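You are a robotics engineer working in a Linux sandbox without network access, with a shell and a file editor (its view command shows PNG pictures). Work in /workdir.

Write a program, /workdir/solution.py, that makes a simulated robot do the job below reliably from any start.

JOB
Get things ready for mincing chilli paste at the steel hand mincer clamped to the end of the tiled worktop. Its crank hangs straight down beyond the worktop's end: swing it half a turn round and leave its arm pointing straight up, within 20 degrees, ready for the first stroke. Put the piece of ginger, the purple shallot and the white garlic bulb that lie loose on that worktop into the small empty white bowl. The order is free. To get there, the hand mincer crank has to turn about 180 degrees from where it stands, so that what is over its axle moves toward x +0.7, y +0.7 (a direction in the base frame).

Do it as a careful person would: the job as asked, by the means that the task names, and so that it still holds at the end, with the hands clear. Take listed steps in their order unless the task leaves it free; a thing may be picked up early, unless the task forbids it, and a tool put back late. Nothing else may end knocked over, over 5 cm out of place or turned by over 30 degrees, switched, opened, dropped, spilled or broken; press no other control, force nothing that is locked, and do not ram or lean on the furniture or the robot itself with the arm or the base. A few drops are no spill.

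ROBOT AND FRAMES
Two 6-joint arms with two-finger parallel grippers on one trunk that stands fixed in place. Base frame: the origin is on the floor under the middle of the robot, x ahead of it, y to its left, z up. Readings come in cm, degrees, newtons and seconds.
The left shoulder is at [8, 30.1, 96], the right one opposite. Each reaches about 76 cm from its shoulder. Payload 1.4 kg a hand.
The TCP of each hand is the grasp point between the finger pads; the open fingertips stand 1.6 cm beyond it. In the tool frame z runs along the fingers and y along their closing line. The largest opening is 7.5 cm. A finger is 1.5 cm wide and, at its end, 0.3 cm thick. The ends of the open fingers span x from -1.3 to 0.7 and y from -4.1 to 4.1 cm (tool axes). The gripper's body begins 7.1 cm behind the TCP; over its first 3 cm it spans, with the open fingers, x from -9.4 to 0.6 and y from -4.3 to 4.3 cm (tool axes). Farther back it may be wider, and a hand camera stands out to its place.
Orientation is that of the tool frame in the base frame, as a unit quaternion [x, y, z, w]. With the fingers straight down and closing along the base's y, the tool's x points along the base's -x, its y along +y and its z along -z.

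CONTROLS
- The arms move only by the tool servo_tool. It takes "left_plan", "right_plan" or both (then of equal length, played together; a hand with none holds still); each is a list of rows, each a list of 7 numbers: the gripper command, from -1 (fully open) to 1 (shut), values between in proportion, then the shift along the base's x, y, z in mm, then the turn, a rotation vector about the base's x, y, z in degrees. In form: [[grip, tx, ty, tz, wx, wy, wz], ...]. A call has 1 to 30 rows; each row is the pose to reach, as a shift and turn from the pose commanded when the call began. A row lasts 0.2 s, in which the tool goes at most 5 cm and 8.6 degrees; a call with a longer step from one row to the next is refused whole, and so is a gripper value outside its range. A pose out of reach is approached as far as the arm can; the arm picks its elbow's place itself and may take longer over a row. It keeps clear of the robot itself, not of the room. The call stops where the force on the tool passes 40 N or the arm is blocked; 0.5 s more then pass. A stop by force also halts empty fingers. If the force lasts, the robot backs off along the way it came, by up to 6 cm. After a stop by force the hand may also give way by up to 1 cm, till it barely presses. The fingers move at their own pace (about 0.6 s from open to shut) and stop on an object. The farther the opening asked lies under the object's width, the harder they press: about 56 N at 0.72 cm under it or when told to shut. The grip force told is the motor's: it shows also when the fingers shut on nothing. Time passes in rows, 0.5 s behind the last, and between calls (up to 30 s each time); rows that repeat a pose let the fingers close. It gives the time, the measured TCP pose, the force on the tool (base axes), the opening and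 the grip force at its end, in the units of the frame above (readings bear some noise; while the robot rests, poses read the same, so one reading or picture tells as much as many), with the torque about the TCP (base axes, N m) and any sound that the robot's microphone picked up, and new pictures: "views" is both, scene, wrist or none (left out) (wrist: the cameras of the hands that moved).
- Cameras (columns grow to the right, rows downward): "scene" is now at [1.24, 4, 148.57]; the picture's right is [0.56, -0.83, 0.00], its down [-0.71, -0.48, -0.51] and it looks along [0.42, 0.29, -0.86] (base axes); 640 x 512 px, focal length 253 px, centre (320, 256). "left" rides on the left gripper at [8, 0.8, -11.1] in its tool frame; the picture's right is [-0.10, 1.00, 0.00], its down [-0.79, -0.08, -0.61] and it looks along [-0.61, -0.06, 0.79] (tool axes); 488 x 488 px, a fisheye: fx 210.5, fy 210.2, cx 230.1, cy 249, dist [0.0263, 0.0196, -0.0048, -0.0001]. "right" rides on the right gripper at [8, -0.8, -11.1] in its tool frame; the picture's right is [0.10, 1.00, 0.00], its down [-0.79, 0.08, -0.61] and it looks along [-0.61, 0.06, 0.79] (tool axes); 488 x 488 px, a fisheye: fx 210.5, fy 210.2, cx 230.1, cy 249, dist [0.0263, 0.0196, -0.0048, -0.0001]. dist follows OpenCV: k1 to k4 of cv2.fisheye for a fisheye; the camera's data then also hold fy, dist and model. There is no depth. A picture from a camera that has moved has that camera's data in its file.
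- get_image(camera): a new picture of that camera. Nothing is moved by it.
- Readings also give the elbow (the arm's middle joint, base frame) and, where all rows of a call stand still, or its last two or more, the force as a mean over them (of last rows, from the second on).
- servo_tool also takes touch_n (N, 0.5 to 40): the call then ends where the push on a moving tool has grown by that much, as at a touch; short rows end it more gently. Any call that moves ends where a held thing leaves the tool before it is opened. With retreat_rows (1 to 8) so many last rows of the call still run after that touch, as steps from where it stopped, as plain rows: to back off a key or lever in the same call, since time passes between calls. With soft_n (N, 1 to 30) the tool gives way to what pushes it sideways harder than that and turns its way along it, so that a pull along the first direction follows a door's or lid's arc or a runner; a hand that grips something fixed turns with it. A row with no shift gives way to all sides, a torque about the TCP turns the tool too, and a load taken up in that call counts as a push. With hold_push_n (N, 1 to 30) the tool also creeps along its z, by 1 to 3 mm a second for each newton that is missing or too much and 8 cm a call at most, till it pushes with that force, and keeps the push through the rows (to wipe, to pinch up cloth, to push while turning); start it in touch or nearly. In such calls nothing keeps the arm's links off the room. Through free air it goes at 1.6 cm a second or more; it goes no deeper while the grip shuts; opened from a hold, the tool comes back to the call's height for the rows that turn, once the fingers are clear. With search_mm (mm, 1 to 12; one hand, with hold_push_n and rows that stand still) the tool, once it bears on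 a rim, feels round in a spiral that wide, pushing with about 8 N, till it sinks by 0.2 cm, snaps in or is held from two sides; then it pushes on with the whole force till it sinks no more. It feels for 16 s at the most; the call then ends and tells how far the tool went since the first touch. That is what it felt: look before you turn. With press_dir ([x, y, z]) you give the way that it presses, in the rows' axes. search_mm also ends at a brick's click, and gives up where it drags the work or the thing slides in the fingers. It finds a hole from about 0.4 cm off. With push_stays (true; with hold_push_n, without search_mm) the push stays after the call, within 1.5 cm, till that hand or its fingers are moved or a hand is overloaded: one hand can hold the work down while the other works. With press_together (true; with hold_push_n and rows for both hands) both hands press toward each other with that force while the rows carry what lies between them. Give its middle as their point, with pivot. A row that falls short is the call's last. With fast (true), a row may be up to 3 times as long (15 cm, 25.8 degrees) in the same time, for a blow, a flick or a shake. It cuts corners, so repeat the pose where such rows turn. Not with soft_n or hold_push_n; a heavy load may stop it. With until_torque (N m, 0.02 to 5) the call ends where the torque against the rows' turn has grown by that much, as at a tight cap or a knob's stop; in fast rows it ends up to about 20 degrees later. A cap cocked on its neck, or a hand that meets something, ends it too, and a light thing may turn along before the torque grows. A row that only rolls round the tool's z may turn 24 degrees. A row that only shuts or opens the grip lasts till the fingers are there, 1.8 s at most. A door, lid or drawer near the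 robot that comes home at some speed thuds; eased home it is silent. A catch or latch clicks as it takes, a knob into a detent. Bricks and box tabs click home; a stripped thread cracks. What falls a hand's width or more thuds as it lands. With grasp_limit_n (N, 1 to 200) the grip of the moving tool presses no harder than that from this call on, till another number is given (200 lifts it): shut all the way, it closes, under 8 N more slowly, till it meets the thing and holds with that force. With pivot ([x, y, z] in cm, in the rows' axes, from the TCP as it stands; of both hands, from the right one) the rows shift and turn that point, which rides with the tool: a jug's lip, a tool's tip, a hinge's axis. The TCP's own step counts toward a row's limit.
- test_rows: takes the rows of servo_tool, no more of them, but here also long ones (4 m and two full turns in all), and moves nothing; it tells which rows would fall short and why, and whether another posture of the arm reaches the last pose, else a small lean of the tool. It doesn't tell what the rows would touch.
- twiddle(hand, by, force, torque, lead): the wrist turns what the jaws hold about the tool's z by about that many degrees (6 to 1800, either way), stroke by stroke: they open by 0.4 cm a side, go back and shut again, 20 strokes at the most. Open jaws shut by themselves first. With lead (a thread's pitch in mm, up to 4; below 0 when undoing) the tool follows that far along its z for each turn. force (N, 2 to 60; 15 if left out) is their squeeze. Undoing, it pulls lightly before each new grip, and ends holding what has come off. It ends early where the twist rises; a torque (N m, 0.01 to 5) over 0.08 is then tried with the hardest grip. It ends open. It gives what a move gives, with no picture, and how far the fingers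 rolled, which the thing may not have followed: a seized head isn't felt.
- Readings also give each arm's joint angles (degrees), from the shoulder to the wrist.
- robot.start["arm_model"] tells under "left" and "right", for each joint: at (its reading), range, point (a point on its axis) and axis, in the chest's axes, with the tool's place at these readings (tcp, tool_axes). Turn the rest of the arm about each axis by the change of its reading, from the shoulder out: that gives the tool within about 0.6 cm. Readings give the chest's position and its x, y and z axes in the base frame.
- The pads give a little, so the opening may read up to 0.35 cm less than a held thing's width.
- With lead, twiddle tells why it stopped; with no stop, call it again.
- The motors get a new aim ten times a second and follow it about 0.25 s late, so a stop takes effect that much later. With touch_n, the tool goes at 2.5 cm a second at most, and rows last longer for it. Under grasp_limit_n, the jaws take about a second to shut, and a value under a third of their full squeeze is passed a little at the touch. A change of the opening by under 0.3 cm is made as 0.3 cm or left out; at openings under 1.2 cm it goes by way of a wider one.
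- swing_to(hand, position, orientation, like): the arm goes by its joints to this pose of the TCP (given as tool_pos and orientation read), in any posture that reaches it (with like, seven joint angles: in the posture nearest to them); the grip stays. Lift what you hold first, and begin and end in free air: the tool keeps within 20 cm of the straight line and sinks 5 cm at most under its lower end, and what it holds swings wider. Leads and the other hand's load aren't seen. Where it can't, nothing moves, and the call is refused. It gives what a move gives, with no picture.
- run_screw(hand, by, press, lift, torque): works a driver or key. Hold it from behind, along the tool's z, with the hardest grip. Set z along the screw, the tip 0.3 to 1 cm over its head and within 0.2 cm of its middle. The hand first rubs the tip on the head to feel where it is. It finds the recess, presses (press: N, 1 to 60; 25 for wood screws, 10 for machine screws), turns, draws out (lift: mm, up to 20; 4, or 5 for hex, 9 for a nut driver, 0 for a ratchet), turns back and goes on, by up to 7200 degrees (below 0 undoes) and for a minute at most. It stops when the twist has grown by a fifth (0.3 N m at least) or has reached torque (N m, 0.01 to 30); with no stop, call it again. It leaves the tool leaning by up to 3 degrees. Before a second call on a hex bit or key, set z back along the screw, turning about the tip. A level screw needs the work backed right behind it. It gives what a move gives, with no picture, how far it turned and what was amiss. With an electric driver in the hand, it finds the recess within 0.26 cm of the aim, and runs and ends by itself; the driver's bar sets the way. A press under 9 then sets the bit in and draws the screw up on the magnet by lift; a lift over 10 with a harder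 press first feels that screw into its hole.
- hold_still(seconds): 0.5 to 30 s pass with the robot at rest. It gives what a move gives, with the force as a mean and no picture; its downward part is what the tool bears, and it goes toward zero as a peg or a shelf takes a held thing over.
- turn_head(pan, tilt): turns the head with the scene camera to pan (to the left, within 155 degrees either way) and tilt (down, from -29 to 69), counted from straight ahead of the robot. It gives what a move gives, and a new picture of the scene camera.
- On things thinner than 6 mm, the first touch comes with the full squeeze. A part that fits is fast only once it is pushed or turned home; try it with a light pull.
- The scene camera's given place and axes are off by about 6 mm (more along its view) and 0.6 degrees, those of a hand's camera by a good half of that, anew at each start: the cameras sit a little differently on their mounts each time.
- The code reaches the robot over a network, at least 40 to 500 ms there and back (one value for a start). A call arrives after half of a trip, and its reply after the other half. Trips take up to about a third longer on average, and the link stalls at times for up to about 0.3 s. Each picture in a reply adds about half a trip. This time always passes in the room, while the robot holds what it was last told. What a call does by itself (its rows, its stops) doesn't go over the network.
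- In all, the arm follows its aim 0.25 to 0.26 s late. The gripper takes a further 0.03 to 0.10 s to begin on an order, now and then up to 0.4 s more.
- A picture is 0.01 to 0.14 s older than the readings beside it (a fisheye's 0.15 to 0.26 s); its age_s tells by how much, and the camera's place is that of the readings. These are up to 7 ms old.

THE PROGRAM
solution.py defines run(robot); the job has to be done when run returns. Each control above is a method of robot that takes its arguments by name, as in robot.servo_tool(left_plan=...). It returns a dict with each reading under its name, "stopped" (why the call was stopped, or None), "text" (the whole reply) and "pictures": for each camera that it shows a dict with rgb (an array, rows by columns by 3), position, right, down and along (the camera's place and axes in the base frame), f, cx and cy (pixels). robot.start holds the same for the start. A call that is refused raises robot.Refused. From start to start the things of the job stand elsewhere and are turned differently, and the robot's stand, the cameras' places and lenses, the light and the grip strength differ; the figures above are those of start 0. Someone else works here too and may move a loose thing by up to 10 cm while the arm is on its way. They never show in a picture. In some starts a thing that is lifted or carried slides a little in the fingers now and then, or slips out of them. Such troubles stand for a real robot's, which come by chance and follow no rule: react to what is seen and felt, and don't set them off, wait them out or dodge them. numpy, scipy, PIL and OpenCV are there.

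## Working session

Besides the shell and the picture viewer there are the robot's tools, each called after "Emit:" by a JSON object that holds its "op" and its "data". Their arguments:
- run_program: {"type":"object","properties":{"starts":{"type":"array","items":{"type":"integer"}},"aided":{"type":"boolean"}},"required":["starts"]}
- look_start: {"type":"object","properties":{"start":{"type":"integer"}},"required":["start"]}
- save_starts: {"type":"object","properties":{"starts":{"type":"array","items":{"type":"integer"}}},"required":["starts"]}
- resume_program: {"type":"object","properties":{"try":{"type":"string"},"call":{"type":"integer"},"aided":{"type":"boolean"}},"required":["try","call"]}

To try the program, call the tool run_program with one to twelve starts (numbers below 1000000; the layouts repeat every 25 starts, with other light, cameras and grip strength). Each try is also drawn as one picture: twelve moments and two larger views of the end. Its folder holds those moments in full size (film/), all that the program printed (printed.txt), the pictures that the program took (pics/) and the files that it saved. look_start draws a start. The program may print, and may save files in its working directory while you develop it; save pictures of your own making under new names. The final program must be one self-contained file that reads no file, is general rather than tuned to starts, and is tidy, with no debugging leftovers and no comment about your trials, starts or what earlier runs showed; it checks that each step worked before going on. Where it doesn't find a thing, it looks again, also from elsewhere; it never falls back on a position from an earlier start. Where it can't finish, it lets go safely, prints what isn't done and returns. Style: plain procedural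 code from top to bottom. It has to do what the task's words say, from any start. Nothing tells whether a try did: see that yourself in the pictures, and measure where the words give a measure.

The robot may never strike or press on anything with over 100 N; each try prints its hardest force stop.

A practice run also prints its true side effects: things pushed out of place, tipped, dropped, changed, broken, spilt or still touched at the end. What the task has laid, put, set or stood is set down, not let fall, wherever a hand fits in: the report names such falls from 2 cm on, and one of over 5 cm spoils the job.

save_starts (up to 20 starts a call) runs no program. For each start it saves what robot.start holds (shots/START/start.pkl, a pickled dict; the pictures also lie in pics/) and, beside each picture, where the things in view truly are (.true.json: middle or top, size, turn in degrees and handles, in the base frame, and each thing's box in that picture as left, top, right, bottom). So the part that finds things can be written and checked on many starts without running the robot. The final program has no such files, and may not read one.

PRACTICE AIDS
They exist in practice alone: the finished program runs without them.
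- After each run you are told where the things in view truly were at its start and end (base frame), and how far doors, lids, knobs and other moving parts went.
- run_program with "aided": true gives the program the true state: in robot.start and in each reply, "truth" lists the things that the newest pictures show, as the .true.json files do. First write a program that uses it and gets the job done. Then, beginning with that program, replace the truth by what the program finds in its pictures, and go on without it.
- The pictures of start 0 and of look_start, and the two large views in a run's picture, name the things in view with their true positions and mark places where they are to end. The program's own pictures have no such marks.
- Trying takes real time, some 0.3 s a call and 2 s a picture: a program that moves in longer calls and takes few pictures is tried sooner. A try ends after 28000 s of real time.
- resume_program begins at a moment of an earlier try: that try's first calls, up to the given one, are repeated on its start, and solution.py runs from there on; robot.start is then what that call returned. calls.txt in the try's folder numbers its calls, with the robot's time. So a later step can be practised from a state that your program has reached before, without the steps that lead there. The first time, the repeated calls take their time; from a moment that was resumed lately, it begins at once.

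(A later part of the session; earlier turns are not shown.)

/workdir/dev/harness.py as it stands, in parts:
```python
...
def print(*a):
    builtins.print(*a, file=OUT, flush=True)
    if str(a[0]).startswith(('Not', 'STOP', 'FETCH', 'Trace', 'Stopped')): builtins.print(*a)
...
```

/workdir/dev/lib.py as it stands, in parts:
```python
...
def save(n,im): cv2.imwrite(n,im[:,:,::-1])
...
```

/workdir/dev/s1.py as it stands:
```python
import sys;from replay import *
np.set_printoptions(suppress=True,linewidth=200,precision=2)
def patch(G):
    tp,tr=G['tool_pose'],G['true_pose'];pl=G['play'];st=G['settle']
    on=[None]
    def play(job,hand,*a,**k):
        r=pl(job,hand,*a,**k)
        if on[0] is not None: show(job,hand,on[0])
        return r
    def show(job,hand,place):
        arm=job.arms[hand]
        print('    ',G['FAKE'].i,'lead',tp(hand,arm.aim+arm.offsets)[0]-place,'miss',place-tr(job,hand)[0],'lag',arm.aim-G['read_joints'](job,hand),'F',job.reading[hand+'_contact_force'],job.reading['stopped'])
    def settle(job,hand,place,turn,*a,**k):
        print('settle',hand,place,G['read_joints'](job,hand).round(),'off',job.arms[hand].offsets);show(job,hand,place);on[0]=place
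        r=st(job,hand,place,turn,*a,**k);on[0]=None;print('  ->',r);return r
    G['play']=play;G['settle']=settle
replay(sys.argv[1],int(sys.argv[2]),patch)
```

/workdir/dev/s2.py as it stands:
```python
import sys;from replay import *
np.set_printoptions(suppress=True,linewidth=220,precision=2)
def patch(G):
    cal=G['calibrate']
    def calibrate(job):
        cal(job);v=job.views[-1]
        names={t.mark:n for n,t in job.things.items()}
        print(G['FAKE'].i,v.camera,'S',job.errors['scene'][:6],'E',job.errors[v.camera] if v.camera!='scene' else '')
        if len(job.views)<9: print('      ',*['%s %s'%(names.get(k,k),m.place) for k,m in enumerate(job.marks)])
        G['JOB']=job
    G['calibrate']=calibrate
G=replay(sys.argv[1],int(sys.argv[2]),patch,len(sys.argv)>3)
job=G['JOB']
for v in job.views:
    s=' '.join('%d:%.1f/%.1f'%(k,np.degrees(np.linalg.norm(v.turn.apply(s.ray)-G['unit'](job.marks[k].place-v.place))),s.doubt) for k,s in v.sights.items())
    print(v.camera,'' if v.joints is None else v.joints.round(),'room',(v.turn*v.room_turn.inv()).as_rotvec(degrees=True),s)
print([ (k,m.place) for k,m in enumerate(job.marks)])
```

```bash
cd /workdir; python3 dev/summ.py 036; cut -c1-200 runs/036_start2006/dbg.txt | grep -v stock | head -50; sed -i "s/tp(hand,arm.aim+arm.offsets)/G['offset_pose'](hand,arm.aim,arm.offsets)/" dev/s1.py; cd dev; python3 s1.py 036 2006 | head -60
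```

```text
2000 gi r1.8 z2.8 ga r2.6 z3.5 sh r3.0 z2.8 down [4.0, 5.5, 5.0] bowl 0.0 -1 crank [('180.7', '178', '179.4')] fails 0 caught 0 unseen 0
2001 gi r1.5 z3.0 ga r2.7 z3.4 sh r3.2 z3.2 down [5.2, 5.6, 6.0] bowl 0.0 0 crank [('181.2', '178', '178.0')] fails 0 caught 0 unseen 0
2002 gi r1.1 z2.8 ga r2.8 z3.4 sh r2.9 z2.8 down [4.6, 6.2, 5.6] bowl 0.0 0 crank [('180.6', '178', '179.6')] fails 0 caught 0 unseen 0
2003 gi r2.0 z3.0 ga r2.2 z3.4 sh r3.3 z3.6 down [5.0, 5.2, 5.2] bowl 0.0 0 crank [('180.6', '180', '180.5')] fails 0 caught 0 unseen 0
2004 gi r1.1 z2.8 ga r2.5 z3.4 sh r3.7 z4.0 down [4.4, 5.5, 5.5] bowl 0.0 0 crank [('180.8', '179', '179.5')] fails 0 caught 0 unseen 0
2005 gi r1.0 z2.8 ga r2.7 z3.5 sh r3.6 z4.1 down [2.8, 5.9, 5.5] bowl 0.0 0 crank [('180.7', '179', '180.1')] fails 0 caught 0 unseen 1
2006 gi r2.0 z3.0 ga r2.5 z3.4 sh r2.9 z3.0 down [5.7, 5.3, 5.5] bowl 0.1 -1 crank [('181.3', '179', '178.8')] fails 4 caught 0 unseen 0 shallot moved [-7.7 -1.4]@166 shallot moved [-2.2 -1.4]@171
2007 gi r1.7 z2.8 ga r2.1 z3.3 sh r3.4 z3.0 down [6.0, 4.4, 5.4] bowl 0.0 0 crank [('179.7', '177', '178.0')] fails 0 caught 0 unseen 0
2008 gi r1.3 z2.8 ga r2.6 z3.4 sh r3.6 z4.0 down [4.8, 6.4, 6.0] bowl 0.0 0 crank [('180.1', '178', '178.7')] fails 0 caught 0 unseen 0
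2009 gi r1.1 z2.8 ga r2.7 z3.5 sh r2.9 z3.0 down [5.0, 5.5, 5.9] bowl 0.1 1 crank [('180.1', '180', '179.3')] fails 0 caught 0 unseen 0
2010 gi r1.9 z2.8 ga r2.1 z3.4 sh r3.0 z2.9 down [5.4, 5.6, 5.9] bowl 0.1 0 crank [('180.9', '179', '179.1')] fails 0 caught 0 unseen 1
2011 gi r1.3 z2.8 ga r2.6 z3.5 sh r3.5 z4.0 down [4.5, 5.7, 6.1] bowl 0.4 5 crank [('181.3', '178', '180.6')] fails 0 caught 0 unseen 0
survey 47.0 ['bowl', 'plate', 'ginger', 'garlic', 'shallot'] {}
  plan ginger left 0.2 3.6 room 1.9 depth 0.82 fall 2.1 [-22.  58.  69.  46.   1.   4.] [-25.  73.  43.  22.   2. -67.]
  plan ginger right 8.0 4.2 room 1.9 depth 1.41 fall 2.1 [  53.   71.   50.   40.   18. -113.] [ 22.  70.  43.  39.  -2. 107.]
  near ginger 2.7 shift [ 0.1  -0.04  0.  ] off [ 0.31 -0.03  3.49] landmark [-0.1   0.13  0.06]
  near ginger 0 shift [ 0.14 -0.09  0.  ] off [-0.19  0.09 -0.02] landmark [-0.22  0.2   0.09]
  lifted ginger gap 3.44 in tool [ 0.14 -0.05  0.81] believed [-0.47  0.    0.88] shift [0.15 0.06 0.  ]
  release 5.2 fall 2.3 [ 0.61  0.35 -0.02]
   first ginger from bowl [0.4 0.7 5.7] B [64.6 -1.8 76.7] -163.0 tcp [0.04 1.12 0.8 ] z [ 0.58 -0.31 -0.75] y [ 0.78 -0.03  0.62]
   down ginger from bowl [0.4 0.7 5.7] B [64.6 -1.8 76.7] -163.0 tcp [0.04 1.12 0.8 ] z [ 0.58 -0.31 -0.75] y [ 0.78 -0.03  0.62]
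   open ginger from bowl [1.9 0.3 3. ] B [64.6 -1.8 76.7] -163.0 tcp [0.12 1.05 0.93] z [ 0.58 -0.31 -0.75] y [ 0.78 -0.03  0.62]
   back ginger from bowl [1.9 0.3 3. ] B [64.6 -1.8 76.7] -163.0 tcp [-1.77  2.1   3.45] z [ 0.57 -0.31 -0.76] y [ 0.79 -0.04  0.61]
    bowl ginger 0.6948149 (0.46, 0.0) [ 2.15 -0.81 -2.75]
   after ginger from bowl [1.9 0.3 3. ] B [64.6 -1.8 76.7] -163.0 tcp [-2.3  -0.71  8.13] z [ 0.58 -0.32 -0.74] y [ 0.78 -0.04  0.63]
  plan garlic left 0.0 6.0 room 3.0 depth 0.70 fall 1.1 [-30.  66.  53.  61.   0. -54.] [-28.  73.  46.  13.   0. -50.]
  plan garlic right 0.0 2.2 room 3.0 depth 0.70 fall 2.1 [  44.   67.   51.   62.    0. -100.] [25. 67. 52. 19. -0. 10.]
   open ginger from bowl [1.9 0.3 3. ] B [64.6 -1.8 76.7] -163.0 tcp [-18.85   4.59   4.22] z [ 0.01  0.01 -1.  ] y [-0.6  -0.8  -0.01]
   back ginger from bowl [1.9 0.3 3. ] B [64.6 -1.8 76.7] -163.0 tcp [-18.77   4.58   8.66] z [ 0.01  0.01 -1.  ] y [-0.6  -0.8  -0.02]
FETCH FAILED garlic
survey 116.4 ['bowl', 'plate', 'garlic', 'shallot'] {'ginger': True}
  plan shallot left 0.3 4.5 room 2.6 depth 0.73 fall 1.2 [ -19.   70.   47.   61.    8. -104.] [-27.  75.  39.  24.   1. -69.]
  plan shallot right 1.8 -0.9 room 1.8 depth 0.97 fall 1.4 [ 36.  70.  48.  32.  -6. -10.] [26. 69. 51. 19.  0. 10.]
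   open ginger from bowl [1.9 0.3 3. ] B [64.6 -1.8 76.7] -163.0 tcp [-11.12   7.98   4.21] z [ 0.35  0.38 -0.85] y [-0.74  0.67 -0.  ]
   back ginger from bowl [1.9 0.3 3. ] B [64.6 -1.8 76.7] -163.0 tcp [-12.11   7.04   7.24] z [ 0.35  0.38 -0.86] y [-0.74  0.67 -0.  ]
FETCH FAILED shallot
survey 138.6 ['bowl', 'plate', 'garlic', 'shallot'] {'ginger': True}
  plan garlic left 0.0 5.4 room 2.5 depth 0.70 fall 1.8 [-30.  66.  53.  61.   0. -54.] [-27.  72.  42.  24.   1. -49.]
  plan garlic right 0.1 2.1 room 2.4 depth 0.73 fall 2.1 [ 33.  63.  60.  55.  -8. 105.] [26. 66. 53. 18. -0. 10.]
  near garlic 3.7 shift [ 0.03 -0.05  0.  ] off [ 0.37 -0.    4.47] landmark [-0.01 -0.18 -0.14]
  near garlic 0 shift [-0.08  0.02  0.  ] off [ 0.12 -0.31 -0.04] landmark [ 0.07 -0.2  -0.16]
  lifted garlic gap 3.95 in tool [-0.34 -0.29  0.48] believed [-0.27  0.    0.7 ] shift [0.   0.14 0.  ]
   open ginger from bowl [1.9 0.3 3. ] B [64.6 -1.8 76.7] -163.0 tcp [-18.86   4.91  -2.71] z [-0.03  0.13 -0.99] y [0.95 0.31 0.01]
   back ginger from bowl [1.9 0.3 3. ] B [64.6 -1.8 76.7] -163.0 tcp [-19.13   4.36   0.45] z [-0.04  0.12 -0.99] y [ 0.95  0.31 -0.01]
FETCH FAILED garlic
survey 198.4 ['bowl', 'plate', 'shallot', 'garlic'] {'ginger': True}
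  plan shallot left 0.3 4.4 room 2.6 depth 0.73 fall 1.6 [ -19.   70.   47.   61.    8. -104.] [-25.  73.  42.  24.   2. -48.]
  plan shallot right 2.2 -1.0 room 1.6 depth 0.95 fall 1.4 [42. 69. 51. 30. 24. 35.] [26. 69. 50. 19.  0. 10.]
   open ginger from bowl [1.9 0.3 3. ] B [64.6 -1.8 76.7] -163.0 tcp [-11.02   7.83   4.15] z [ 0.62  0.01 -0.79] y [-0.  1.  0.]
   back ginger from bowl [1.9 0.3 3. ] B [64.6 -1.8 76.7] -163.0 tcp [-12.62   7.69   7.01] z [ 0.61  0.   -0.79] y [-0.  1. -0.]
FETCH FAILED shallot
survey 221.1 ['bowl', 'plate', 'shallot', 'garlic'] {'ginger': True}
  plan garlic left 0.0 5.5 room 2.8 depth 0.70 fall 1.8 [-30.  65.  55.  60.   0. -54.] [-27.  73.  41.  24.   1. -49.]
  plan garlic right 0.6 1.5 room 2.9 depth 0.90 fall 1.9 [ 40.  61.  61.  43.  -6. -20.] [26. 66. 53. 19. -0. 10.]
  near garlic 3.7 shift [ 0.02 -0.1   0.  ] off [0.2  0.09 4.5 ] landmark [ 0.02  0.06 -0.  ]
  near garlic 0 shift [-0.05  0.01  0.  ] off [ 0.13 -0.09  0.19] landmark [ 0.06  0.03 -0.01]
  lifted garlic gap 3.89 in tool [-0.45  0.33  0.62] believed [-0.26  0.    0.89] shift [0.06 0.1  0.  ]
  release 5.7 fall 2.1 [-1.2  -2.08 -0.14]
   first garlic from bowl [-0.8 -1.5  6.4] B [64.6 -1.8 76.7] -163.0 tcp [-1.68 -1.85  1.3 ] z [ 0.59 -0.33 -0.74] y [-0.19  0.84 -0.52]
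   down garlic from bowl [-1.1 -1.4  5.3] B [64.6 -1.8 76.7] -163.0 tcp [-2.02 -1.81  0.12] z [ 0.58 -0.32 -0.75] y [-0.19  0.84 -0.51]
   open ginger from bowl [2.  0.3 3. ] B [64.5 -1.8 76.7] -164.0 tcp [-1.77 -1.91  0.13] z [ 0.59 -0.32 -0.74] y [-0.19  0.83 -0.52]
   back ginger from bowl [2.  0.3 3. ] B [64.5 -1.8 76.7] -164.0 tcp [-3.59 -0.87  2.79] z [ 0.58 -0.32 -0.75] y [-0.2   0.84 -0.51]
settle left [49.22 12.37 76.02] [-22.  54.  73.  41.   2.   4.] off [-0.09 -0.35  0.52  2.69 -1.09  0.15]
     32 lead [ 0. -0.  0.] miss [-0.39  0.1  -0.63] lag [-0.21  0.63  0.39 -0.12 -0.42 -0.12] F [-1.0, 1.2, 1.8] None
     33 lead [-0.31  0.08 -0.5 ] miss [ 0.08 -0.02  0.02] lag [-0.21  0.53  0.21 -0.19 -0.46 -0.09] F [1.2, -0.6, 0.5] None
  -> True
settle left [49.35 12.28 76.02] [-22.  54.  75.  39.   2.   4.] off [-0.07 -0.41  0.34  2.93 -1.11  0.16]
     35 lead [-0.42  0.16 -0.5 ] miss [ 0.19 -0.09  0.02] lag [-0.2   0.41  0.44 -0.42 -0.48 -0.09] F [1.6, -0.1, 1.2] None
  -> True
settle left [65.2  -0.96 79.98] [-32.  68.  51.  17.  -1.  67.] off [-0.09 -0.1  -0.18  3.13 -1.21  0.12]
     44 lead [-0.  0. -0.] miss [ 0.15 -0.05 -0.27] lag [ 0.03  0.11  0.87 -1.68 -0.    0.31] F [-6.8, 4.2, 2.0] None
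  -> True
FETCH FAILED garlic
FETCH FAILED shallot
settle right [45.72  3.32 76.37] [ 34.  60.  65.  50.  -8. 104.] off [-0.03 -0.72  1.75  2.3   0.76  1.6 ]
     86 lead [ 0. -0.  0.] miss [-0.39 -0.07 -0.73] lag [ 0.07  0.34  1.16 -1.02 -0.37  0.19] F [1.0, 0.2, 1.9] None
     87 lead [-0.31 -0.06 -0.58] miss [-0.08  0.09  0.07] lag [ 0.14  0.12  1.14 -1.   -0.47  0.19] F [1.6, 1.2, 1.5] None
  -> True
settle right [45.64  3.34 76.37] [ 34.  60.  66.  48.  -8. 104.] off [ 0.03 -0.86  3.73  0.44  0.78  1.62]
     89 lead [-0.28 -0.29 -0.52] miss [-0.12  0.31  0.04] lag [ 0.13  0.12  1.09 -0.95 -0.47  0.19] F [0.6, 0.2, 1.2] None
     90 lead [-0.37 -0.04 -0.49] miss [0.06 0.09 0.04] lag [ 0.17  0.18  0.85 -0.85 -0.28  0.26] F [-0.5, 0.4, 1.0] None
  -> True
FETCH FAILED garlic
FETCH FAILED shallot
settle left [45.2   2.71 76.3 ] [-31.  60.  62.  55.   1. -55.] off [-0.11 -0.13  0.18  2.88 -1.3   0.05]
     132 lead [ 0. -0.  0.] miss [-0.33  0.01 -0.91] lag [-0.24  1.06  0.16 -0.33 -0.16 -0.46] F [-6.1, 2.6, 2.4] None
     133 lead [-0.27  0.01 -0.73] miss [-0.21  0.05 -0.16] lag [-0.27  0.7   0.84 -0.64 -0.15 -0.48] F [-0.5, 0.0, 2.3] None
     134 lead [-0.43  0.05 -0.86] miss [ 0.18 -0.08  0.43] lag [-0.24  0.42  0.22 -0.15 -0.21 -0.46] F [2.3, 0.1, 1.0] None
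     135 lead [-0.28 -0.01 -0.51] miss [ 0.28 -0.16  0.35] lag [-0.23  0.55 -0.71  0.33 -0.2  -0.35] F [-8.7, 5.3, 2.4] None
     136 lead [-0.06 -0.14 -0.23] miss [-0.06  0.07 -0.21] lag [-0.17  0.9  -0.68  0.36 -0.13 -0.29] F [-9.4, 6.1, 0.4] None
  -> True
settle left [45.15  2.71 76.3 ] [-31.  61.  62.  54.   1. -55.] off [-0.1  -0.13  0.23  2.81 -1.3   0.06]
     138 lead [-0.   -0.15 -0.23] miss [-0.13  0.09 -0.19] lag [-0.18  0.82 -0.57  0.33 -0.13 -0.29] F [-5.6, 4.2, -0.2] None
  -> True
settle left [63.16 -3.61 79.85] [-27.  68.  47.  19.   2. -49.] off [-0.15 -0.04  0.21  2.81 -1.3   0.  ]
     147 lead [-0.  0. -0.] miss [-0.24 -0.06 -0.89] lag [-0.27  0.23  1.48 -1.45 -0.55 -0.53] F [-2.2, 1.8, 2.7] None
     148 lead [-0.2  -0.05 -0.72] miss [ 0.09 -0.1   0.29] lag [-0.29  0.04  1.01 -1.22 -0.6  -0.57] F [-0.1, 0.0, 1.0] None
  -> True
STOP shove shallot left 2.5 at [-10.99   8.12  -4.15] None way [-8.69 -2.33  0.  ]
settle left [56.83  7.96 76.39] [-12.  63.  66.  24.  34. -35.] off [-0.19  0.01  0.25  2.77 -1.33 -0.02]
     164 lead [ 0. -0.  0.] miss [-0.31  0.04 -0.72] lag [ 0.03  0.88 -0.07  0.14  0.24  0.07] F [-5.0, 1.0, 2.7] None
     165 lead [-0.25  0.03 -0.58] miss [-0.1   0.06 -0.14] lag [ 0.07  0.68  0.34 -0.16  0.21  0.09] F [1.2, -0.2, 1.0] None
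  -> True
settle left [43.37  4.16 76.  ] [-32.  58.  67.  51.   2. -32.] off [-0.21 -0.02  0.27  2.76 -1.36 -0.04]
     183 lead [ 0. -0.  0.] miss [-0.24  0.08 -0.64] lag [-0.17  0.96 -0.21  0.11 -0.29 -0.28] F [3.9, -1.2, 1.1] None
     184 lead [-0.19  0.06 -0.51] miss [-0.18  0.07 -0.2 ] lag [-0.16  0.8   0.31 -0.16 -0.22 -0.39] F [0.4, 0.3, 1.8] None
     185 lead [-0.34  0.12 -0.68] miss [-0.01  0.01  0.01] lag [-0.19  0.6   0.55 -0.38 -0.35 -0.42] F [1.9, -1.1, 2.0] None
  -> True
settle left [43.37  4.15 76.  ] [-32.  58.  69.  50.   2. -32.] off [-0.2  -0.02  0.28  2.74 -1.35 -0.04]
     187 lead [-0.33  0.13 -0.68] miss [-0.01 -0.01  0.01] lag [-0.16  0.57  0.6  -0.47 -0.25 -0.39] F [-0.2, 0.4, 1.1] None
  -> True
settle left [64.5  -0.22 79.97] [-31.  66.  50.  18.  -0.  48.] off [-0.16  0.    0.27  2.73 -1.38  0.  ]
     196 lead [-0. -0.  0.] miss [-0.16  0.17 -1.  ] lag [ 0.08  0.47  1.16 -1.21  0.16  0.21] F [-0.6, -1.6, 2.7] None
     197 lead [-0.13  0.13 -0.8 ] miss [-0.01  0.02  0.07] lag [ 0.1   0.25  1.07 -1.04  0.21  0.28] F [0.9, -0.4, 2.1] None
  -> True
settle left [62.61 52.   76.84] [  19.   63.  104.  -58.  -23. -100.] off [-0.31 -0.02  0.37  2.6  -1.32 -0.14]
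     224 lead [ 0. -0.  0.] miss [-0.18  0.15 -0.54] lag [ 0.3   0.43 -0.16  0.36  0.36  0.72] F [-4.9, -2.1, 4.0] None
     225 lead [-0.14  0.12 -0.43] miss [0.08 0.09 0.12] lag [ 0.36  0.56 -0.31 -0.2   0.52  0.06] F [-1.2, -1.2, 1.2] None
  -> True
```

```bash
cd /workdir/dev; python3 s2.py 036 2006 | cut -c1-200 | grep -v "^left" | awk 'NR<=22 || /^right|^scene/' | head -50; cd ..; python3 -c "
from PIL import Image
import glob
fs=sorted(glob.glob('runs/036_start2006/pics/*_right.png'));print(fs[:14])
ims=[Image.open(f).convert('RGB').resize((400,400)) for f in fs[:8]]
M=Image.new('RGB',(1600,800))
for i,m in enumerate(ims): M.paste(m,((i%4)*400,(i//4)*400))
M.save('dev/m.png')"
```

```text
3 scene S [-0.34  0.48  0.1   0.    0.    0.  ] E 
      
13 right S [-0.34  0.48  0.1  -0.   -0.   -0.  ] E [-0.05 -0.15 -0.07  0.27  0.14 -0.38 -0.13  0.09  0.35  2.54  0.55  1.16]
       bowl [64.18 -1.08 79.45] plate [68.79 21.48 76.1 ] ginger [49.16 12.81 75.2 ] garlic [45.41  3.29 75.6 ] shallot [53.58  6.87 75.3 ]
13 right S [-0.31  0.54  0.1   0.13 -0.06 -0.01] E [-0.04 -0.15 -0.07  0.27  0.14 -0.39 -0.08  0.11  0.28  2.58  0.56  1.2 ]
       bowl [64.37 -1.3  79.45] plate [68.98 21.27 76.1 ] ginger [49.32 12.61 75.2 ] garlic [45.64  2.99 75.6 ] shallot [53.75  6.66 75.3 ]
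13 right S [-0.31  0.54  0.1   0.13 -0.06 -0.01] E [-0.04 -0.15 -0.07  0.27  0.14 -0.39 -0.08  0.11  0.28  2.58  0.56  1.2 ]
       bowl [64.37 -1.3  79.45] plate [68.98 21.27 76.1 ] ginger [49.32 12.61 75.2 ] garlic [45.63  2.99 75.6 ] shallot [53.74  6.66 75.3 ]
24 left S [-0.31  0.54  0.1   0.13 -0.06 -0.01] E [-0.05  0.18  0.24 -0.32 -0.09 -0.56  0.04  0.08  0.33  2.36 -1.07  0.31]
       bowl [64.37 -1.3  79.45] plate [68.98 21.27 76.1 ] ginger [49.32 12.61 75.2 ] garlic [45.63  2.99 75.6 ] shallot [53.74  6.66 75.3 ]
24 left S [-0.25  0.62  0.11  0.28 -0.15 -0.02] E [-0.09  0.13  0.25 -0.31 -0.1  -0.61 -0.05  0.14  0.59  2.12 -1.08  0.2 ]
       bowl [64.75 -1.73 79.5 ] plate [69.23 20.96 76.08] ginger [49.49 12.32 75.25] garlic [45.94  2.9  75.56] shallot [54.09  6.43 75.27]
24 left S [-0.25  0.62  0.1   0.28 -0.15 -0.02] E [-0.09  0.13  0.25 -0.31 -0.1  -0.61 -0.05  0.14  0.59  2.11 -1.08  0.2 ]
       bowl [64.75 -1.74 79.49] plate [69.22 20.98 76.08] ginger [49.5  12.32 75.25] garlic [45.94  2.91 75.55] shallot [54.09  6.43 75.28]
27 left S [-0.26  0.61  0.1   0.25 -0.13 -0.01] E [-0.12  0.16  0.24 -0.32 -0.09 -0.62 -0.13 -0.17  0.68  2.36 -1.1   0.13]
       bowl [64.72 -1.68 79.49] plate [69.14 21.   76.08] ginger [49.45 12.34 75.25] garlic [45.87  2.96 75.53] shallot [54.02  6.47 75.26]
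31 left S [-0.26  0.6   0.1   0.24 -0.13 -0.03] E [-0.11  0.18  0.24 -0.32 -0.08 -0.65 -0.09 -0.35  0.52  2.69 -1.09  0.15]
35 left S [-0.26  0.6   0.1   0.24 -0.13 -0.04] E [-0.1   0.2   0.24 -0.32 -0.07 -0.64 -0.07 -0.41  0.34  2.93 -1.11  0.16]
41 left S [-0.25  0.62  0.1   0.28 -0.13 -0.17] E [-0.05  0.12  0.17 -0.29 -0.03 -0.81 -0.09 -0.1  -0.18  3.13 -1.21  0.12]
54 left S [-0.25  0.62  0.1   0.29 -0.13 -0.18] E [-0.07  0.09  0.15 -0.28 -0.03 -0.84 -0.05 -0.02 -0.28  3.19 -1.22  0.19]
59 right S [-0.25  0.62  0.1   0.29 -0.13 -0.18] E [-0.09 -0.07 -0.02  0.25  0.12 -0.37 -0.13  0.09  0.36  2.64  0.63  1.32]
FETCH FAILED garlic
scene  room [ 0.01 -0.09 -0.  ] 0:0.1/0.3 1:0.0/0.3 2:0.0/0.3 3:0.1/0.3 4:0.0/0.3
right [ 43.  38.  72.  58.   1. -79.] room [-0.37  0.64  0.3 ] 
right [ 37.  17. 101.  38.  -0.  -0.] room [ 0.04  0.17 -0.38] 
right [ 31.  26. 102.  16.  -3.  80.] room [ 0.19 -0.24 -0.32] 3:1.3/0.8
right [  45.   59.   49.   69.   -1. -100.] room [-0.01 -0.14  0.63] 
scene  room [-0.05  0.01 -0.01] 0:0.1/0.3 1:0.0/0.3 3:0.1/0.3 4:0.0/0.3
right [ 37.  60.  49.  37.  -6. -11.] room [ 0.01 -0.07  0.37] 
scene  room [-0.05  0.   -0.  ] 0:0.1/0.3 1:0.0/0.3 3:0.1/0.3 4:0.0/0.3
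right [ 34.  54.  60.  61.  -8. 104.] room [ 0.16  0.04 -0.09] 3:0.4/0.7 4:0.3/0.5
right [ 34.  56.  62.  56.  -8. 104.] room [ 0.04  0.18 -0.  ] 3:0.2/0.6 4:0.4/0.5
right [ 34.  60.  66.  48.  -8. 104.] room [ 0.11  0.15 -0.04] 3:0.4/0.4 4:0.4/0.6
right [26. 56. 51. 28. -1.  9.] room [-0.12  0.86 -0.33] 
right [26. 57. 33. 45. -1.  8.] room [-0.09 -0.09 -0.31] 
right [31. 36. 75. 25.  2. 12.] room [ 0.06 -0.11  0.26] 4:0.5/0.4
scene  room [-0.04  0.01 -0.  ] 0:0.2/0.3 1:0.0/0.3 5:0.1/0.3 4:0.0/0.3
right [43. 59. 53. 34. 24. 34.] room [ 0.31 -0.63 -0.25] 
scene  room [-0.01  0.01  0.02] 0:0.1/0.3 1:0.0/0.3 5:0.1/0.3 4:0.0/0.3
scene  room [-0.05 -0.03 -0.04] 0:0.2/0.3 1:0.1/0.3 6:0.1/0.3
scene  room [-0.03 -0.01  0.02] 0:0.1/0.3 1:0.0/0.3
scene  room [ 0.06 -0.04 -0.01] 
scene  room [ 0.11 -0.01  0.04] 
['runs/036_start2006/pics/000_right.png', 'runs/036_start2006/pics/008_right.png', 'runs/036_start2006/pics/012_right.png', 'runs/036_start2006/pics/015_right.png', 'runs/036_start2006/pics/074_right.png', 'runs/036_start2006/pics/076_right.png', 'runs/036_start2006/pics/080_right.png', 'runs/036_start2006/pics/088_right.png', 'runs/036_start2006/pics/090_right.png', 'runs/036_start2006/pics/094_right.png', 'runs/036_start2006/pics/101_right.png', 'runs/036_start2006/pics/105_right.png', 'runs/036_start2006/pics/110_right.png', 'runs/036_start2006/pics/115_right.png']
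```

View /workdir/dev/m.png

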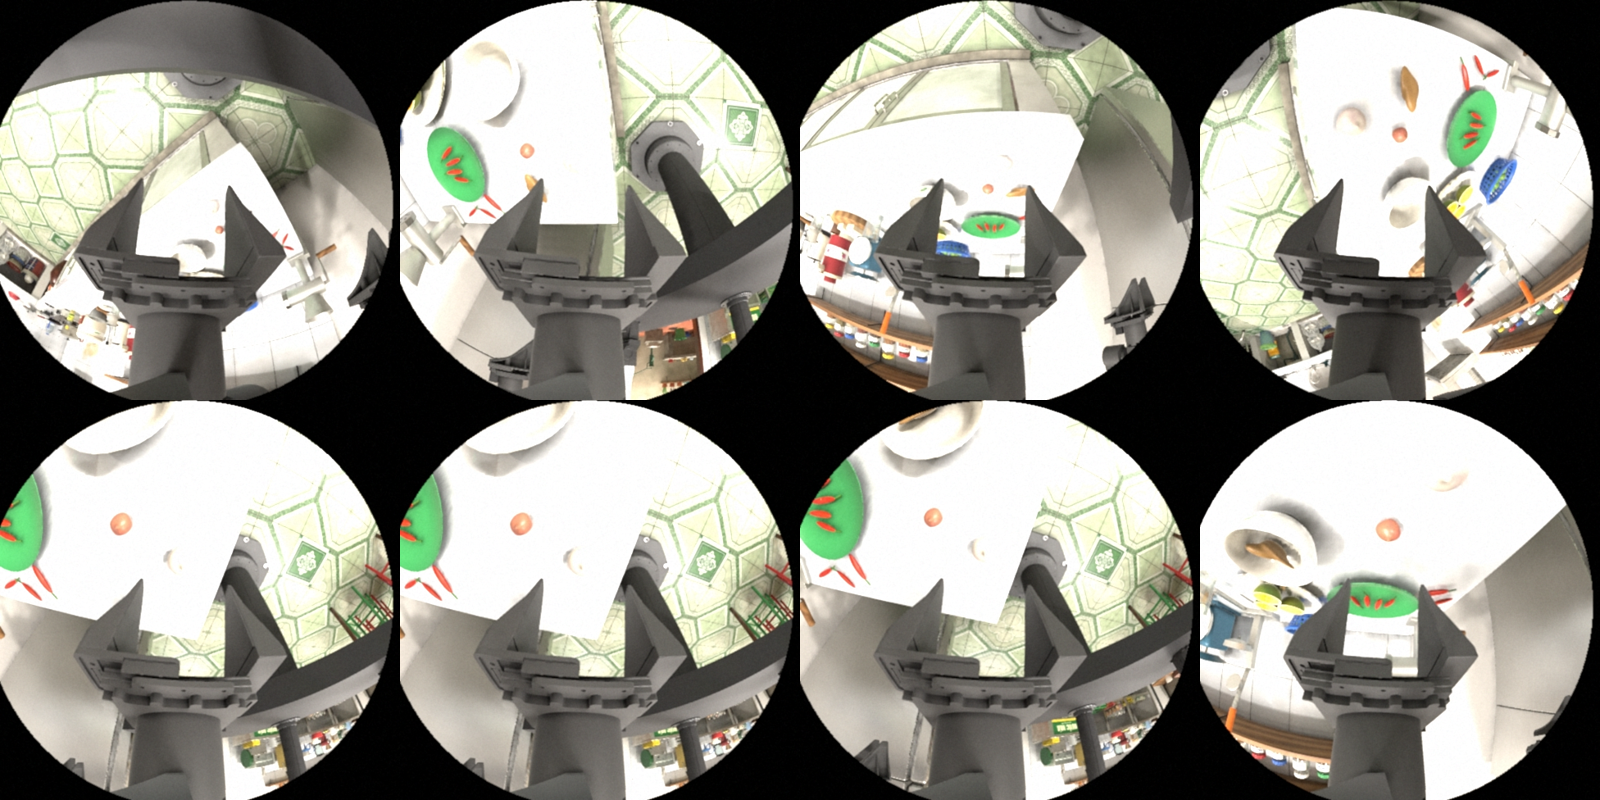

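Emit:
{"op": "save_starts", "data": {"starts": [3000,3001,3002,3003,3004,3005,3006,3007,3008,3009,3010,3011,3012,3013,3014,3015,3016,3017,3018,3019]}}

```text
shots/3000: start.pkl, pics/000_scene.true.json, pics/000_right.true.json, pics/000_left.true.json
shots/3001: start.pkl, pics/000_scene.true.json, pics/000_right.true.json, pics/000_left.true.json
shots/3002: start.pkl, pics/000_scene.true.json, pics/000_right.true.json, pics/000_left.true.json
shots/3003: start.pkl, pics/000_scene.true.json, pics/000_right.true.json, pics/000_left.true.json
shots/3004: start.pkl, pics/000_scene.true.json, pics/000_right.true.json, pics/000_left.true.json
shots/3005: start.pkl, pics/000_scene.true.json, pics/000_right.true.json, pics/000_left.true.json
shots/3006: start.pkl, pics/000_scene.true.json, pics/000_right.true.json, pics/000_left.true.json
shots/3007: start.pkl, pics/000_scene.true.json, pics/000_right.true.json, pics/000_left.true.json
shots/3008: start.pkl, pics/000_scene.true.json, pics/000_right.true.json, pics/000_left.true.json
shots/3009: start.pkl, pics/000_scene.true.json, pics/000_right.true.json, pics/000_left.true.json
shots/3010: start.pkl, pics/000_scene.true.json, pics/000_right.true.json, pics/000_left.true.json
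shots/3011: start.pkl, pics/000_scene.true.json, pics/000_right.true.json, pics/000_left.true.json
shots/3012: start.pkl, pics/000_scene.true.json, pics/000_right.true.json, pics/000_left.true.json
shots/3013: start.pkl, pics/000_scene.true.json, pics/000_right.true.json, pics/000_left.true.json
shots/3014: start.pkl, pics/000_scene.true.json, pics/000_right.true.json, pics/000_left.true.json
shots/3015: start.pkl, pics/000_scene.true.json, pics/000_right.true.json, pics/000_left.true.json
shots/3016: start.pkl, pics/000_scene.true.json, pics/000_right.true.json, pics/000_left.true.json
shots/3017: start.pkl, pics/000_scene.true.json, pics/000_right.true.json, pics/000_left.true.json
shots/3018: start.pkl, pics/000_scene.true.json, pics/000_right.true.json, pics/000_left.true.json
shots/3019: start.pkl, pics/000_scene.true.json, pics/000_right.true.json, pics/000_left.true.json
```

```bash
cd /workdir; ls; ls runs | tail -5; wc -l src/*.py; cat src/p1_arm.py
```

```text
__pycache__
b.sh
build.sh
dev
final.sh
pics
runs
shots
solution.py
src
start0
036_start2007
036_start2008
036_start2009
036_start2010
036_start2011
  168 src/p1_arm.py
  444 src/p2_sight.py
  171 src/p3_look.py
  371 src/p4_fetch.py
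  148 src/p5_crank.py
  120 src/p6_main.py
 1422 total
"""Put the ginger, the garlic and the shallot into the white bowl and swing the mincer's crank up.

The things are found by their colours. The errors of the cameras and of the soft joints are fitted on the way,
from the room's straight edges and from the things as landmarks. The crank comes last, since it only balances.
Lengths are in cm, angles in degrees, places in the base frame.
"""
from types import SimpleNamespace

import cv2
import numpy as np
from scipy.optimize import least_squares
from scipy.spatial.transform import Rotation, Slerp

UP = np.array([0.0, 0.0, 1.0])
FINGERS_DOWN = Rotation.from_quat([0, 1, 0, 0])

# The arms. Joints are counted as heading, shoulder, elbow, wrist pitch, wrist yaw and roll.
ARM_BASE = {"left": np.array([6.0, 30.0, 96.0]), "right": np.array([6.0, -30.0, 96.0])}
OTHER = {"left": "right", "right": "left"}
SHOULDER_OUT, UPPER_ARM, FOREARM, WRIST_LINK, ELBOW_STRAIGHT = 2.0, 26.4, 25.22, 7.4, 13.75
WRIST_IN_TOOL = np.array([-4.39, 0.0, -16.62])
JOINT_LOW = np.array([-85.0, -80.0, 42.0, -84.0, -80.0, -114.0])
JOINT_HIGH = np.array([85.0, 110.0, 165.0, 84.0, 80.0, 114.0])
JOINT_STIFFNESS = np.array([80.0, 80.0, 80.0, 11.0, 10.0, 9.0])  # N m per radian
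ZERO_POSTURE = np.array([0.0, 37.0, 83.0, 58.0, 0.0, 0.0])  # here the TCP is read right, whatever the joints' offsets
FULL_GAP = 7.5


# ---------------------------------------------------------------- kinematics

def hand_turn(heading, lean=0.0, roll=0.0, side=0.0):
    """Tool orientation: fingers down, rolled, leaning toward the heading and tipped sideways."""
    heading, lean, roll, side = np.broadcast_arrays(heading, lean, roll, side)
    tipped = Rotation.from_euler("ZXY", np.stack([heading, side, -lean], -1), degrees=True)
    return tipped * FINGERS_DOWN * Rotation.from_rotvec(roll[..., None] * UP, degrees=True)


def tool_pose(hand, joints):
    """TCP and orientation for one set of joint angles, or for many."""
    heading, shoulder, elbow, wrist, yaw, roll = np.radians(joints).T
    forearm, pitch = shoulder + elbow - np.radians(ELBOW_STRAIGHT), shoulder + elbow + wrist
    out = SHOULDER_OUT + UPPER_ARM * np.sin(shoulder) + FOREARM * np.sin(forearm) + WRIST_LINK * np.sin(pitch)
    rise = UPPER_ARM * np.cos(shoulder) + FOREARM * np.cos(forearm) + WRIST_LINK * np.cos(pitch)
    turn = Rotation.from_rotvec(heading[..., None] * UP) * Rotation.from_euler("YXZ", np.stack([pitch, yaw, roll], -1))
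    centre = ARM_BASE[hand] + np.stack([out * np.cos(heading), out * np.sin(heading), rise], -1)
    return centre - turn.apply(WRIST_IN_TOOL), turn


def joints_for(hand, place, turn):
    """Joint angles for one pose, or for many. A pose out of reach gives a straight elbow."""
    x, y, rise = (place + turn.apply(WRIST_IN_TOOL) - ARM_BASE[hand]).T
    heading = np.arctan2(y, x)
    pitch, yaw, roll = (Rotation.from_rotvec(-heading[..., None] * UP) * turn).as_euler("YXZ").T
    pitch = pitch % (2 * np.pi)
    out = np.hypot(x, y) - SHOULDER_OUT - WRIST_LINK * np.sin(pitch)
    rise = rise - WRIST_LINK * np.cos(pitch)
    bend = np.arccos(np.clip((out ** 2 + rise ** 2 - UPPER_ARM ** 2 - FOREARM ** 2) / (2 * UPPER_ARM * FOREARM), -1, 1))
    shoulder = np.arctan2(out, rise) - np.arctan2(FOREARM * np.sin(bend), UPPER_ARM + FOREARM * np.cos(bend))
    elbow = bend + np.radians(ELBOW_STRAIGHT)
    return np.degrees(np.stack([heading, shoulder, elbow, pitch - shoulder - elbow, yaw, roll], -1))


def read_joints(job, hand):
    """The joint angles that go with the latest reading of the tool's pose."""
    turn = Rotation.from_quat(job.reading[hand + "_orientation"])
    return joints_for(hand, np.array(job.reading[hand + "_tool_pos"]), turn)


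def zero_shift(hand, offsets):
    """How far the joints' offsets move the TCP in the zero posture."""
    return np.subtract(*tool_pose(hand, ZERO_POSTURE + [offsets, 0 * offsets])[0])


def offset_pose(hand, joints, offsets):
    """Where the tool is when the motors read these angles and the joints are off by these offsets."""
    place, turn = tool_pose(hand, joints + offsets)
    return place - zero_shift(hand, offsets), turn


def true_pose(job, hand):
    """Where the tool is now."""
    return offset_pose(hand, read_joints(job, hand), job.arms[hand].offsets)


def motor_joints(job, hand, place, turn):
    """What the motors must read for the tool to be truly at this pose."""
    offsets = job.arms[hand].offsets
    return joints_for(hand, place + zero_shift(hand, offsets), turn) - offsets


def joint_margin(joints):
    """Degrees left to the nearest limit of the working range."""
    return np.minimum(joints - JOINT_LOW, JOINT_HIGH - joints).min(-1)


# ---------------------------------------------------------------- motion

def stay_put(job, hand):
    """Command the pose that the arm is in. Rows count from the last command, which isn't known after a stop."""
    reading = job.reading
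    job.arms[hand].aim = read_joints(job, hand)
    try:
        job.robot.swing_to(hand=hand, position=reading[hand + "_tool_pos"], orientation=reading[hand + "_orientation"],
                           like=reading[hand + "_joint angles"])
    except job.robot.Refused:
        print("STOP swing refused")  #DBG
        pass


def play(job, hand, waypoints, pace=2.5, rest=0, **options):
    """Send the arm through motor joint angles, at pace cm a row. Tells whether it ran to the end."""
    arm = job.arms[hand]
    corners = np.vstack([arm.aim, waypoints])
    places, turns = tool_pose(hand, corners)
    rows_needed = np.maximum(np.linalg.norm(np.diff(places, axis=0), axis=1) / pace,
                             np.abs(np.diff(corners, axis=0)).max(1) / (2.4 * pace))
    rows_needed = np.maximum(rows_needed, np.degrees((turns[1:] * turns[:-1].inv()).magnitude()) / (2.4 * pace))
    along = np.r_[0, np.cumsum(rows_needed + 1e-6)]
    stations = np.linspace(0, along[-1], int(along[-1]) + 2)[1:]
    stations = np.r_[stations, [along[-1]] * rest]
    path = np.stack([np.interp(stations, along, column) for column in corners.T], -1)
    grip = 1 - 2 * arm.gap / FULL_GAP
    for part in np.array_split(path, (len(path) + 24) // 25):
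        origin, origin_turn = tool_pose(hand, arm.aim)
        places, turns = tool_pose(hand, part)
        turned = (turns * origin_turn.inv()).as_rotvec(degrees=True)
        rows = np.c_[np.full(len(part), grip), 10 * (places - origin), turned]
        try:
            job.reading = job.robot.servo_tool(**{hand + "_plan": rows.tolist()}, views="none", **options)
        except job.robot.Refused:
            print("STOP refused")  #DBG
            return False
        if job.reading["stopped"] or "out of reach" in job.reading["text"]:
            stay_put(job, hand)
            return False
        arm.aim = part[-1]
    fake_stop(job, hand)  #DBG
    return True


def move_straight(job, hand, place, turn, pace=1.5):
    """Move the tool along a straight line to a true pose."""
    arm = job.arms[hand]
    start, start_turn = offset_pose(hand, arm.aim, arm.offsets)
    share = np.linspace(0, 1, 9)[1:]
    turns = Slerp([0, 1], Rotation.concatenate([start_turn, turn]))(share)
    return play(job, hand, motor_joints(job, hand, start + share[:, None] * (place - start), turns), pace)


def settle(job, hand, place, turn, within=0.2, most=1.5):
    """Make up what the soft joints fall short of a true pose, aiming at most so far past it. Tells if it is near."""
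    arm = job.arms[hand]
    for _ in range(4):
        miss = place - true_pose(job, hand)[0]
        if np.linalg.norm(miss) < within:
            break
        lead = np.clip(offset_pose(hand, arm.aim, arm.offsets)[0] + 0.8 * miss - place, -most, most)
        if not play(job, hand, [motor_joints(job, hand, place + lead, turn)], pace=0.4):
            return False
    return np.linalg.norm(true_pose(job, hand)[0] - place) < 0.9


def set_gap(job, hand, gap, **options):
    """Open or shut the fingers while the arm stands, and tell the gap that they come to."""
    arm = job.arms[hand]
    arm.gap = float(np.clip(gap, 0, FULL_GAP))
    play(job, hand, [arm.aim], rest=3, **options)
    return job.reading[hand + "_finger_gap"]
```

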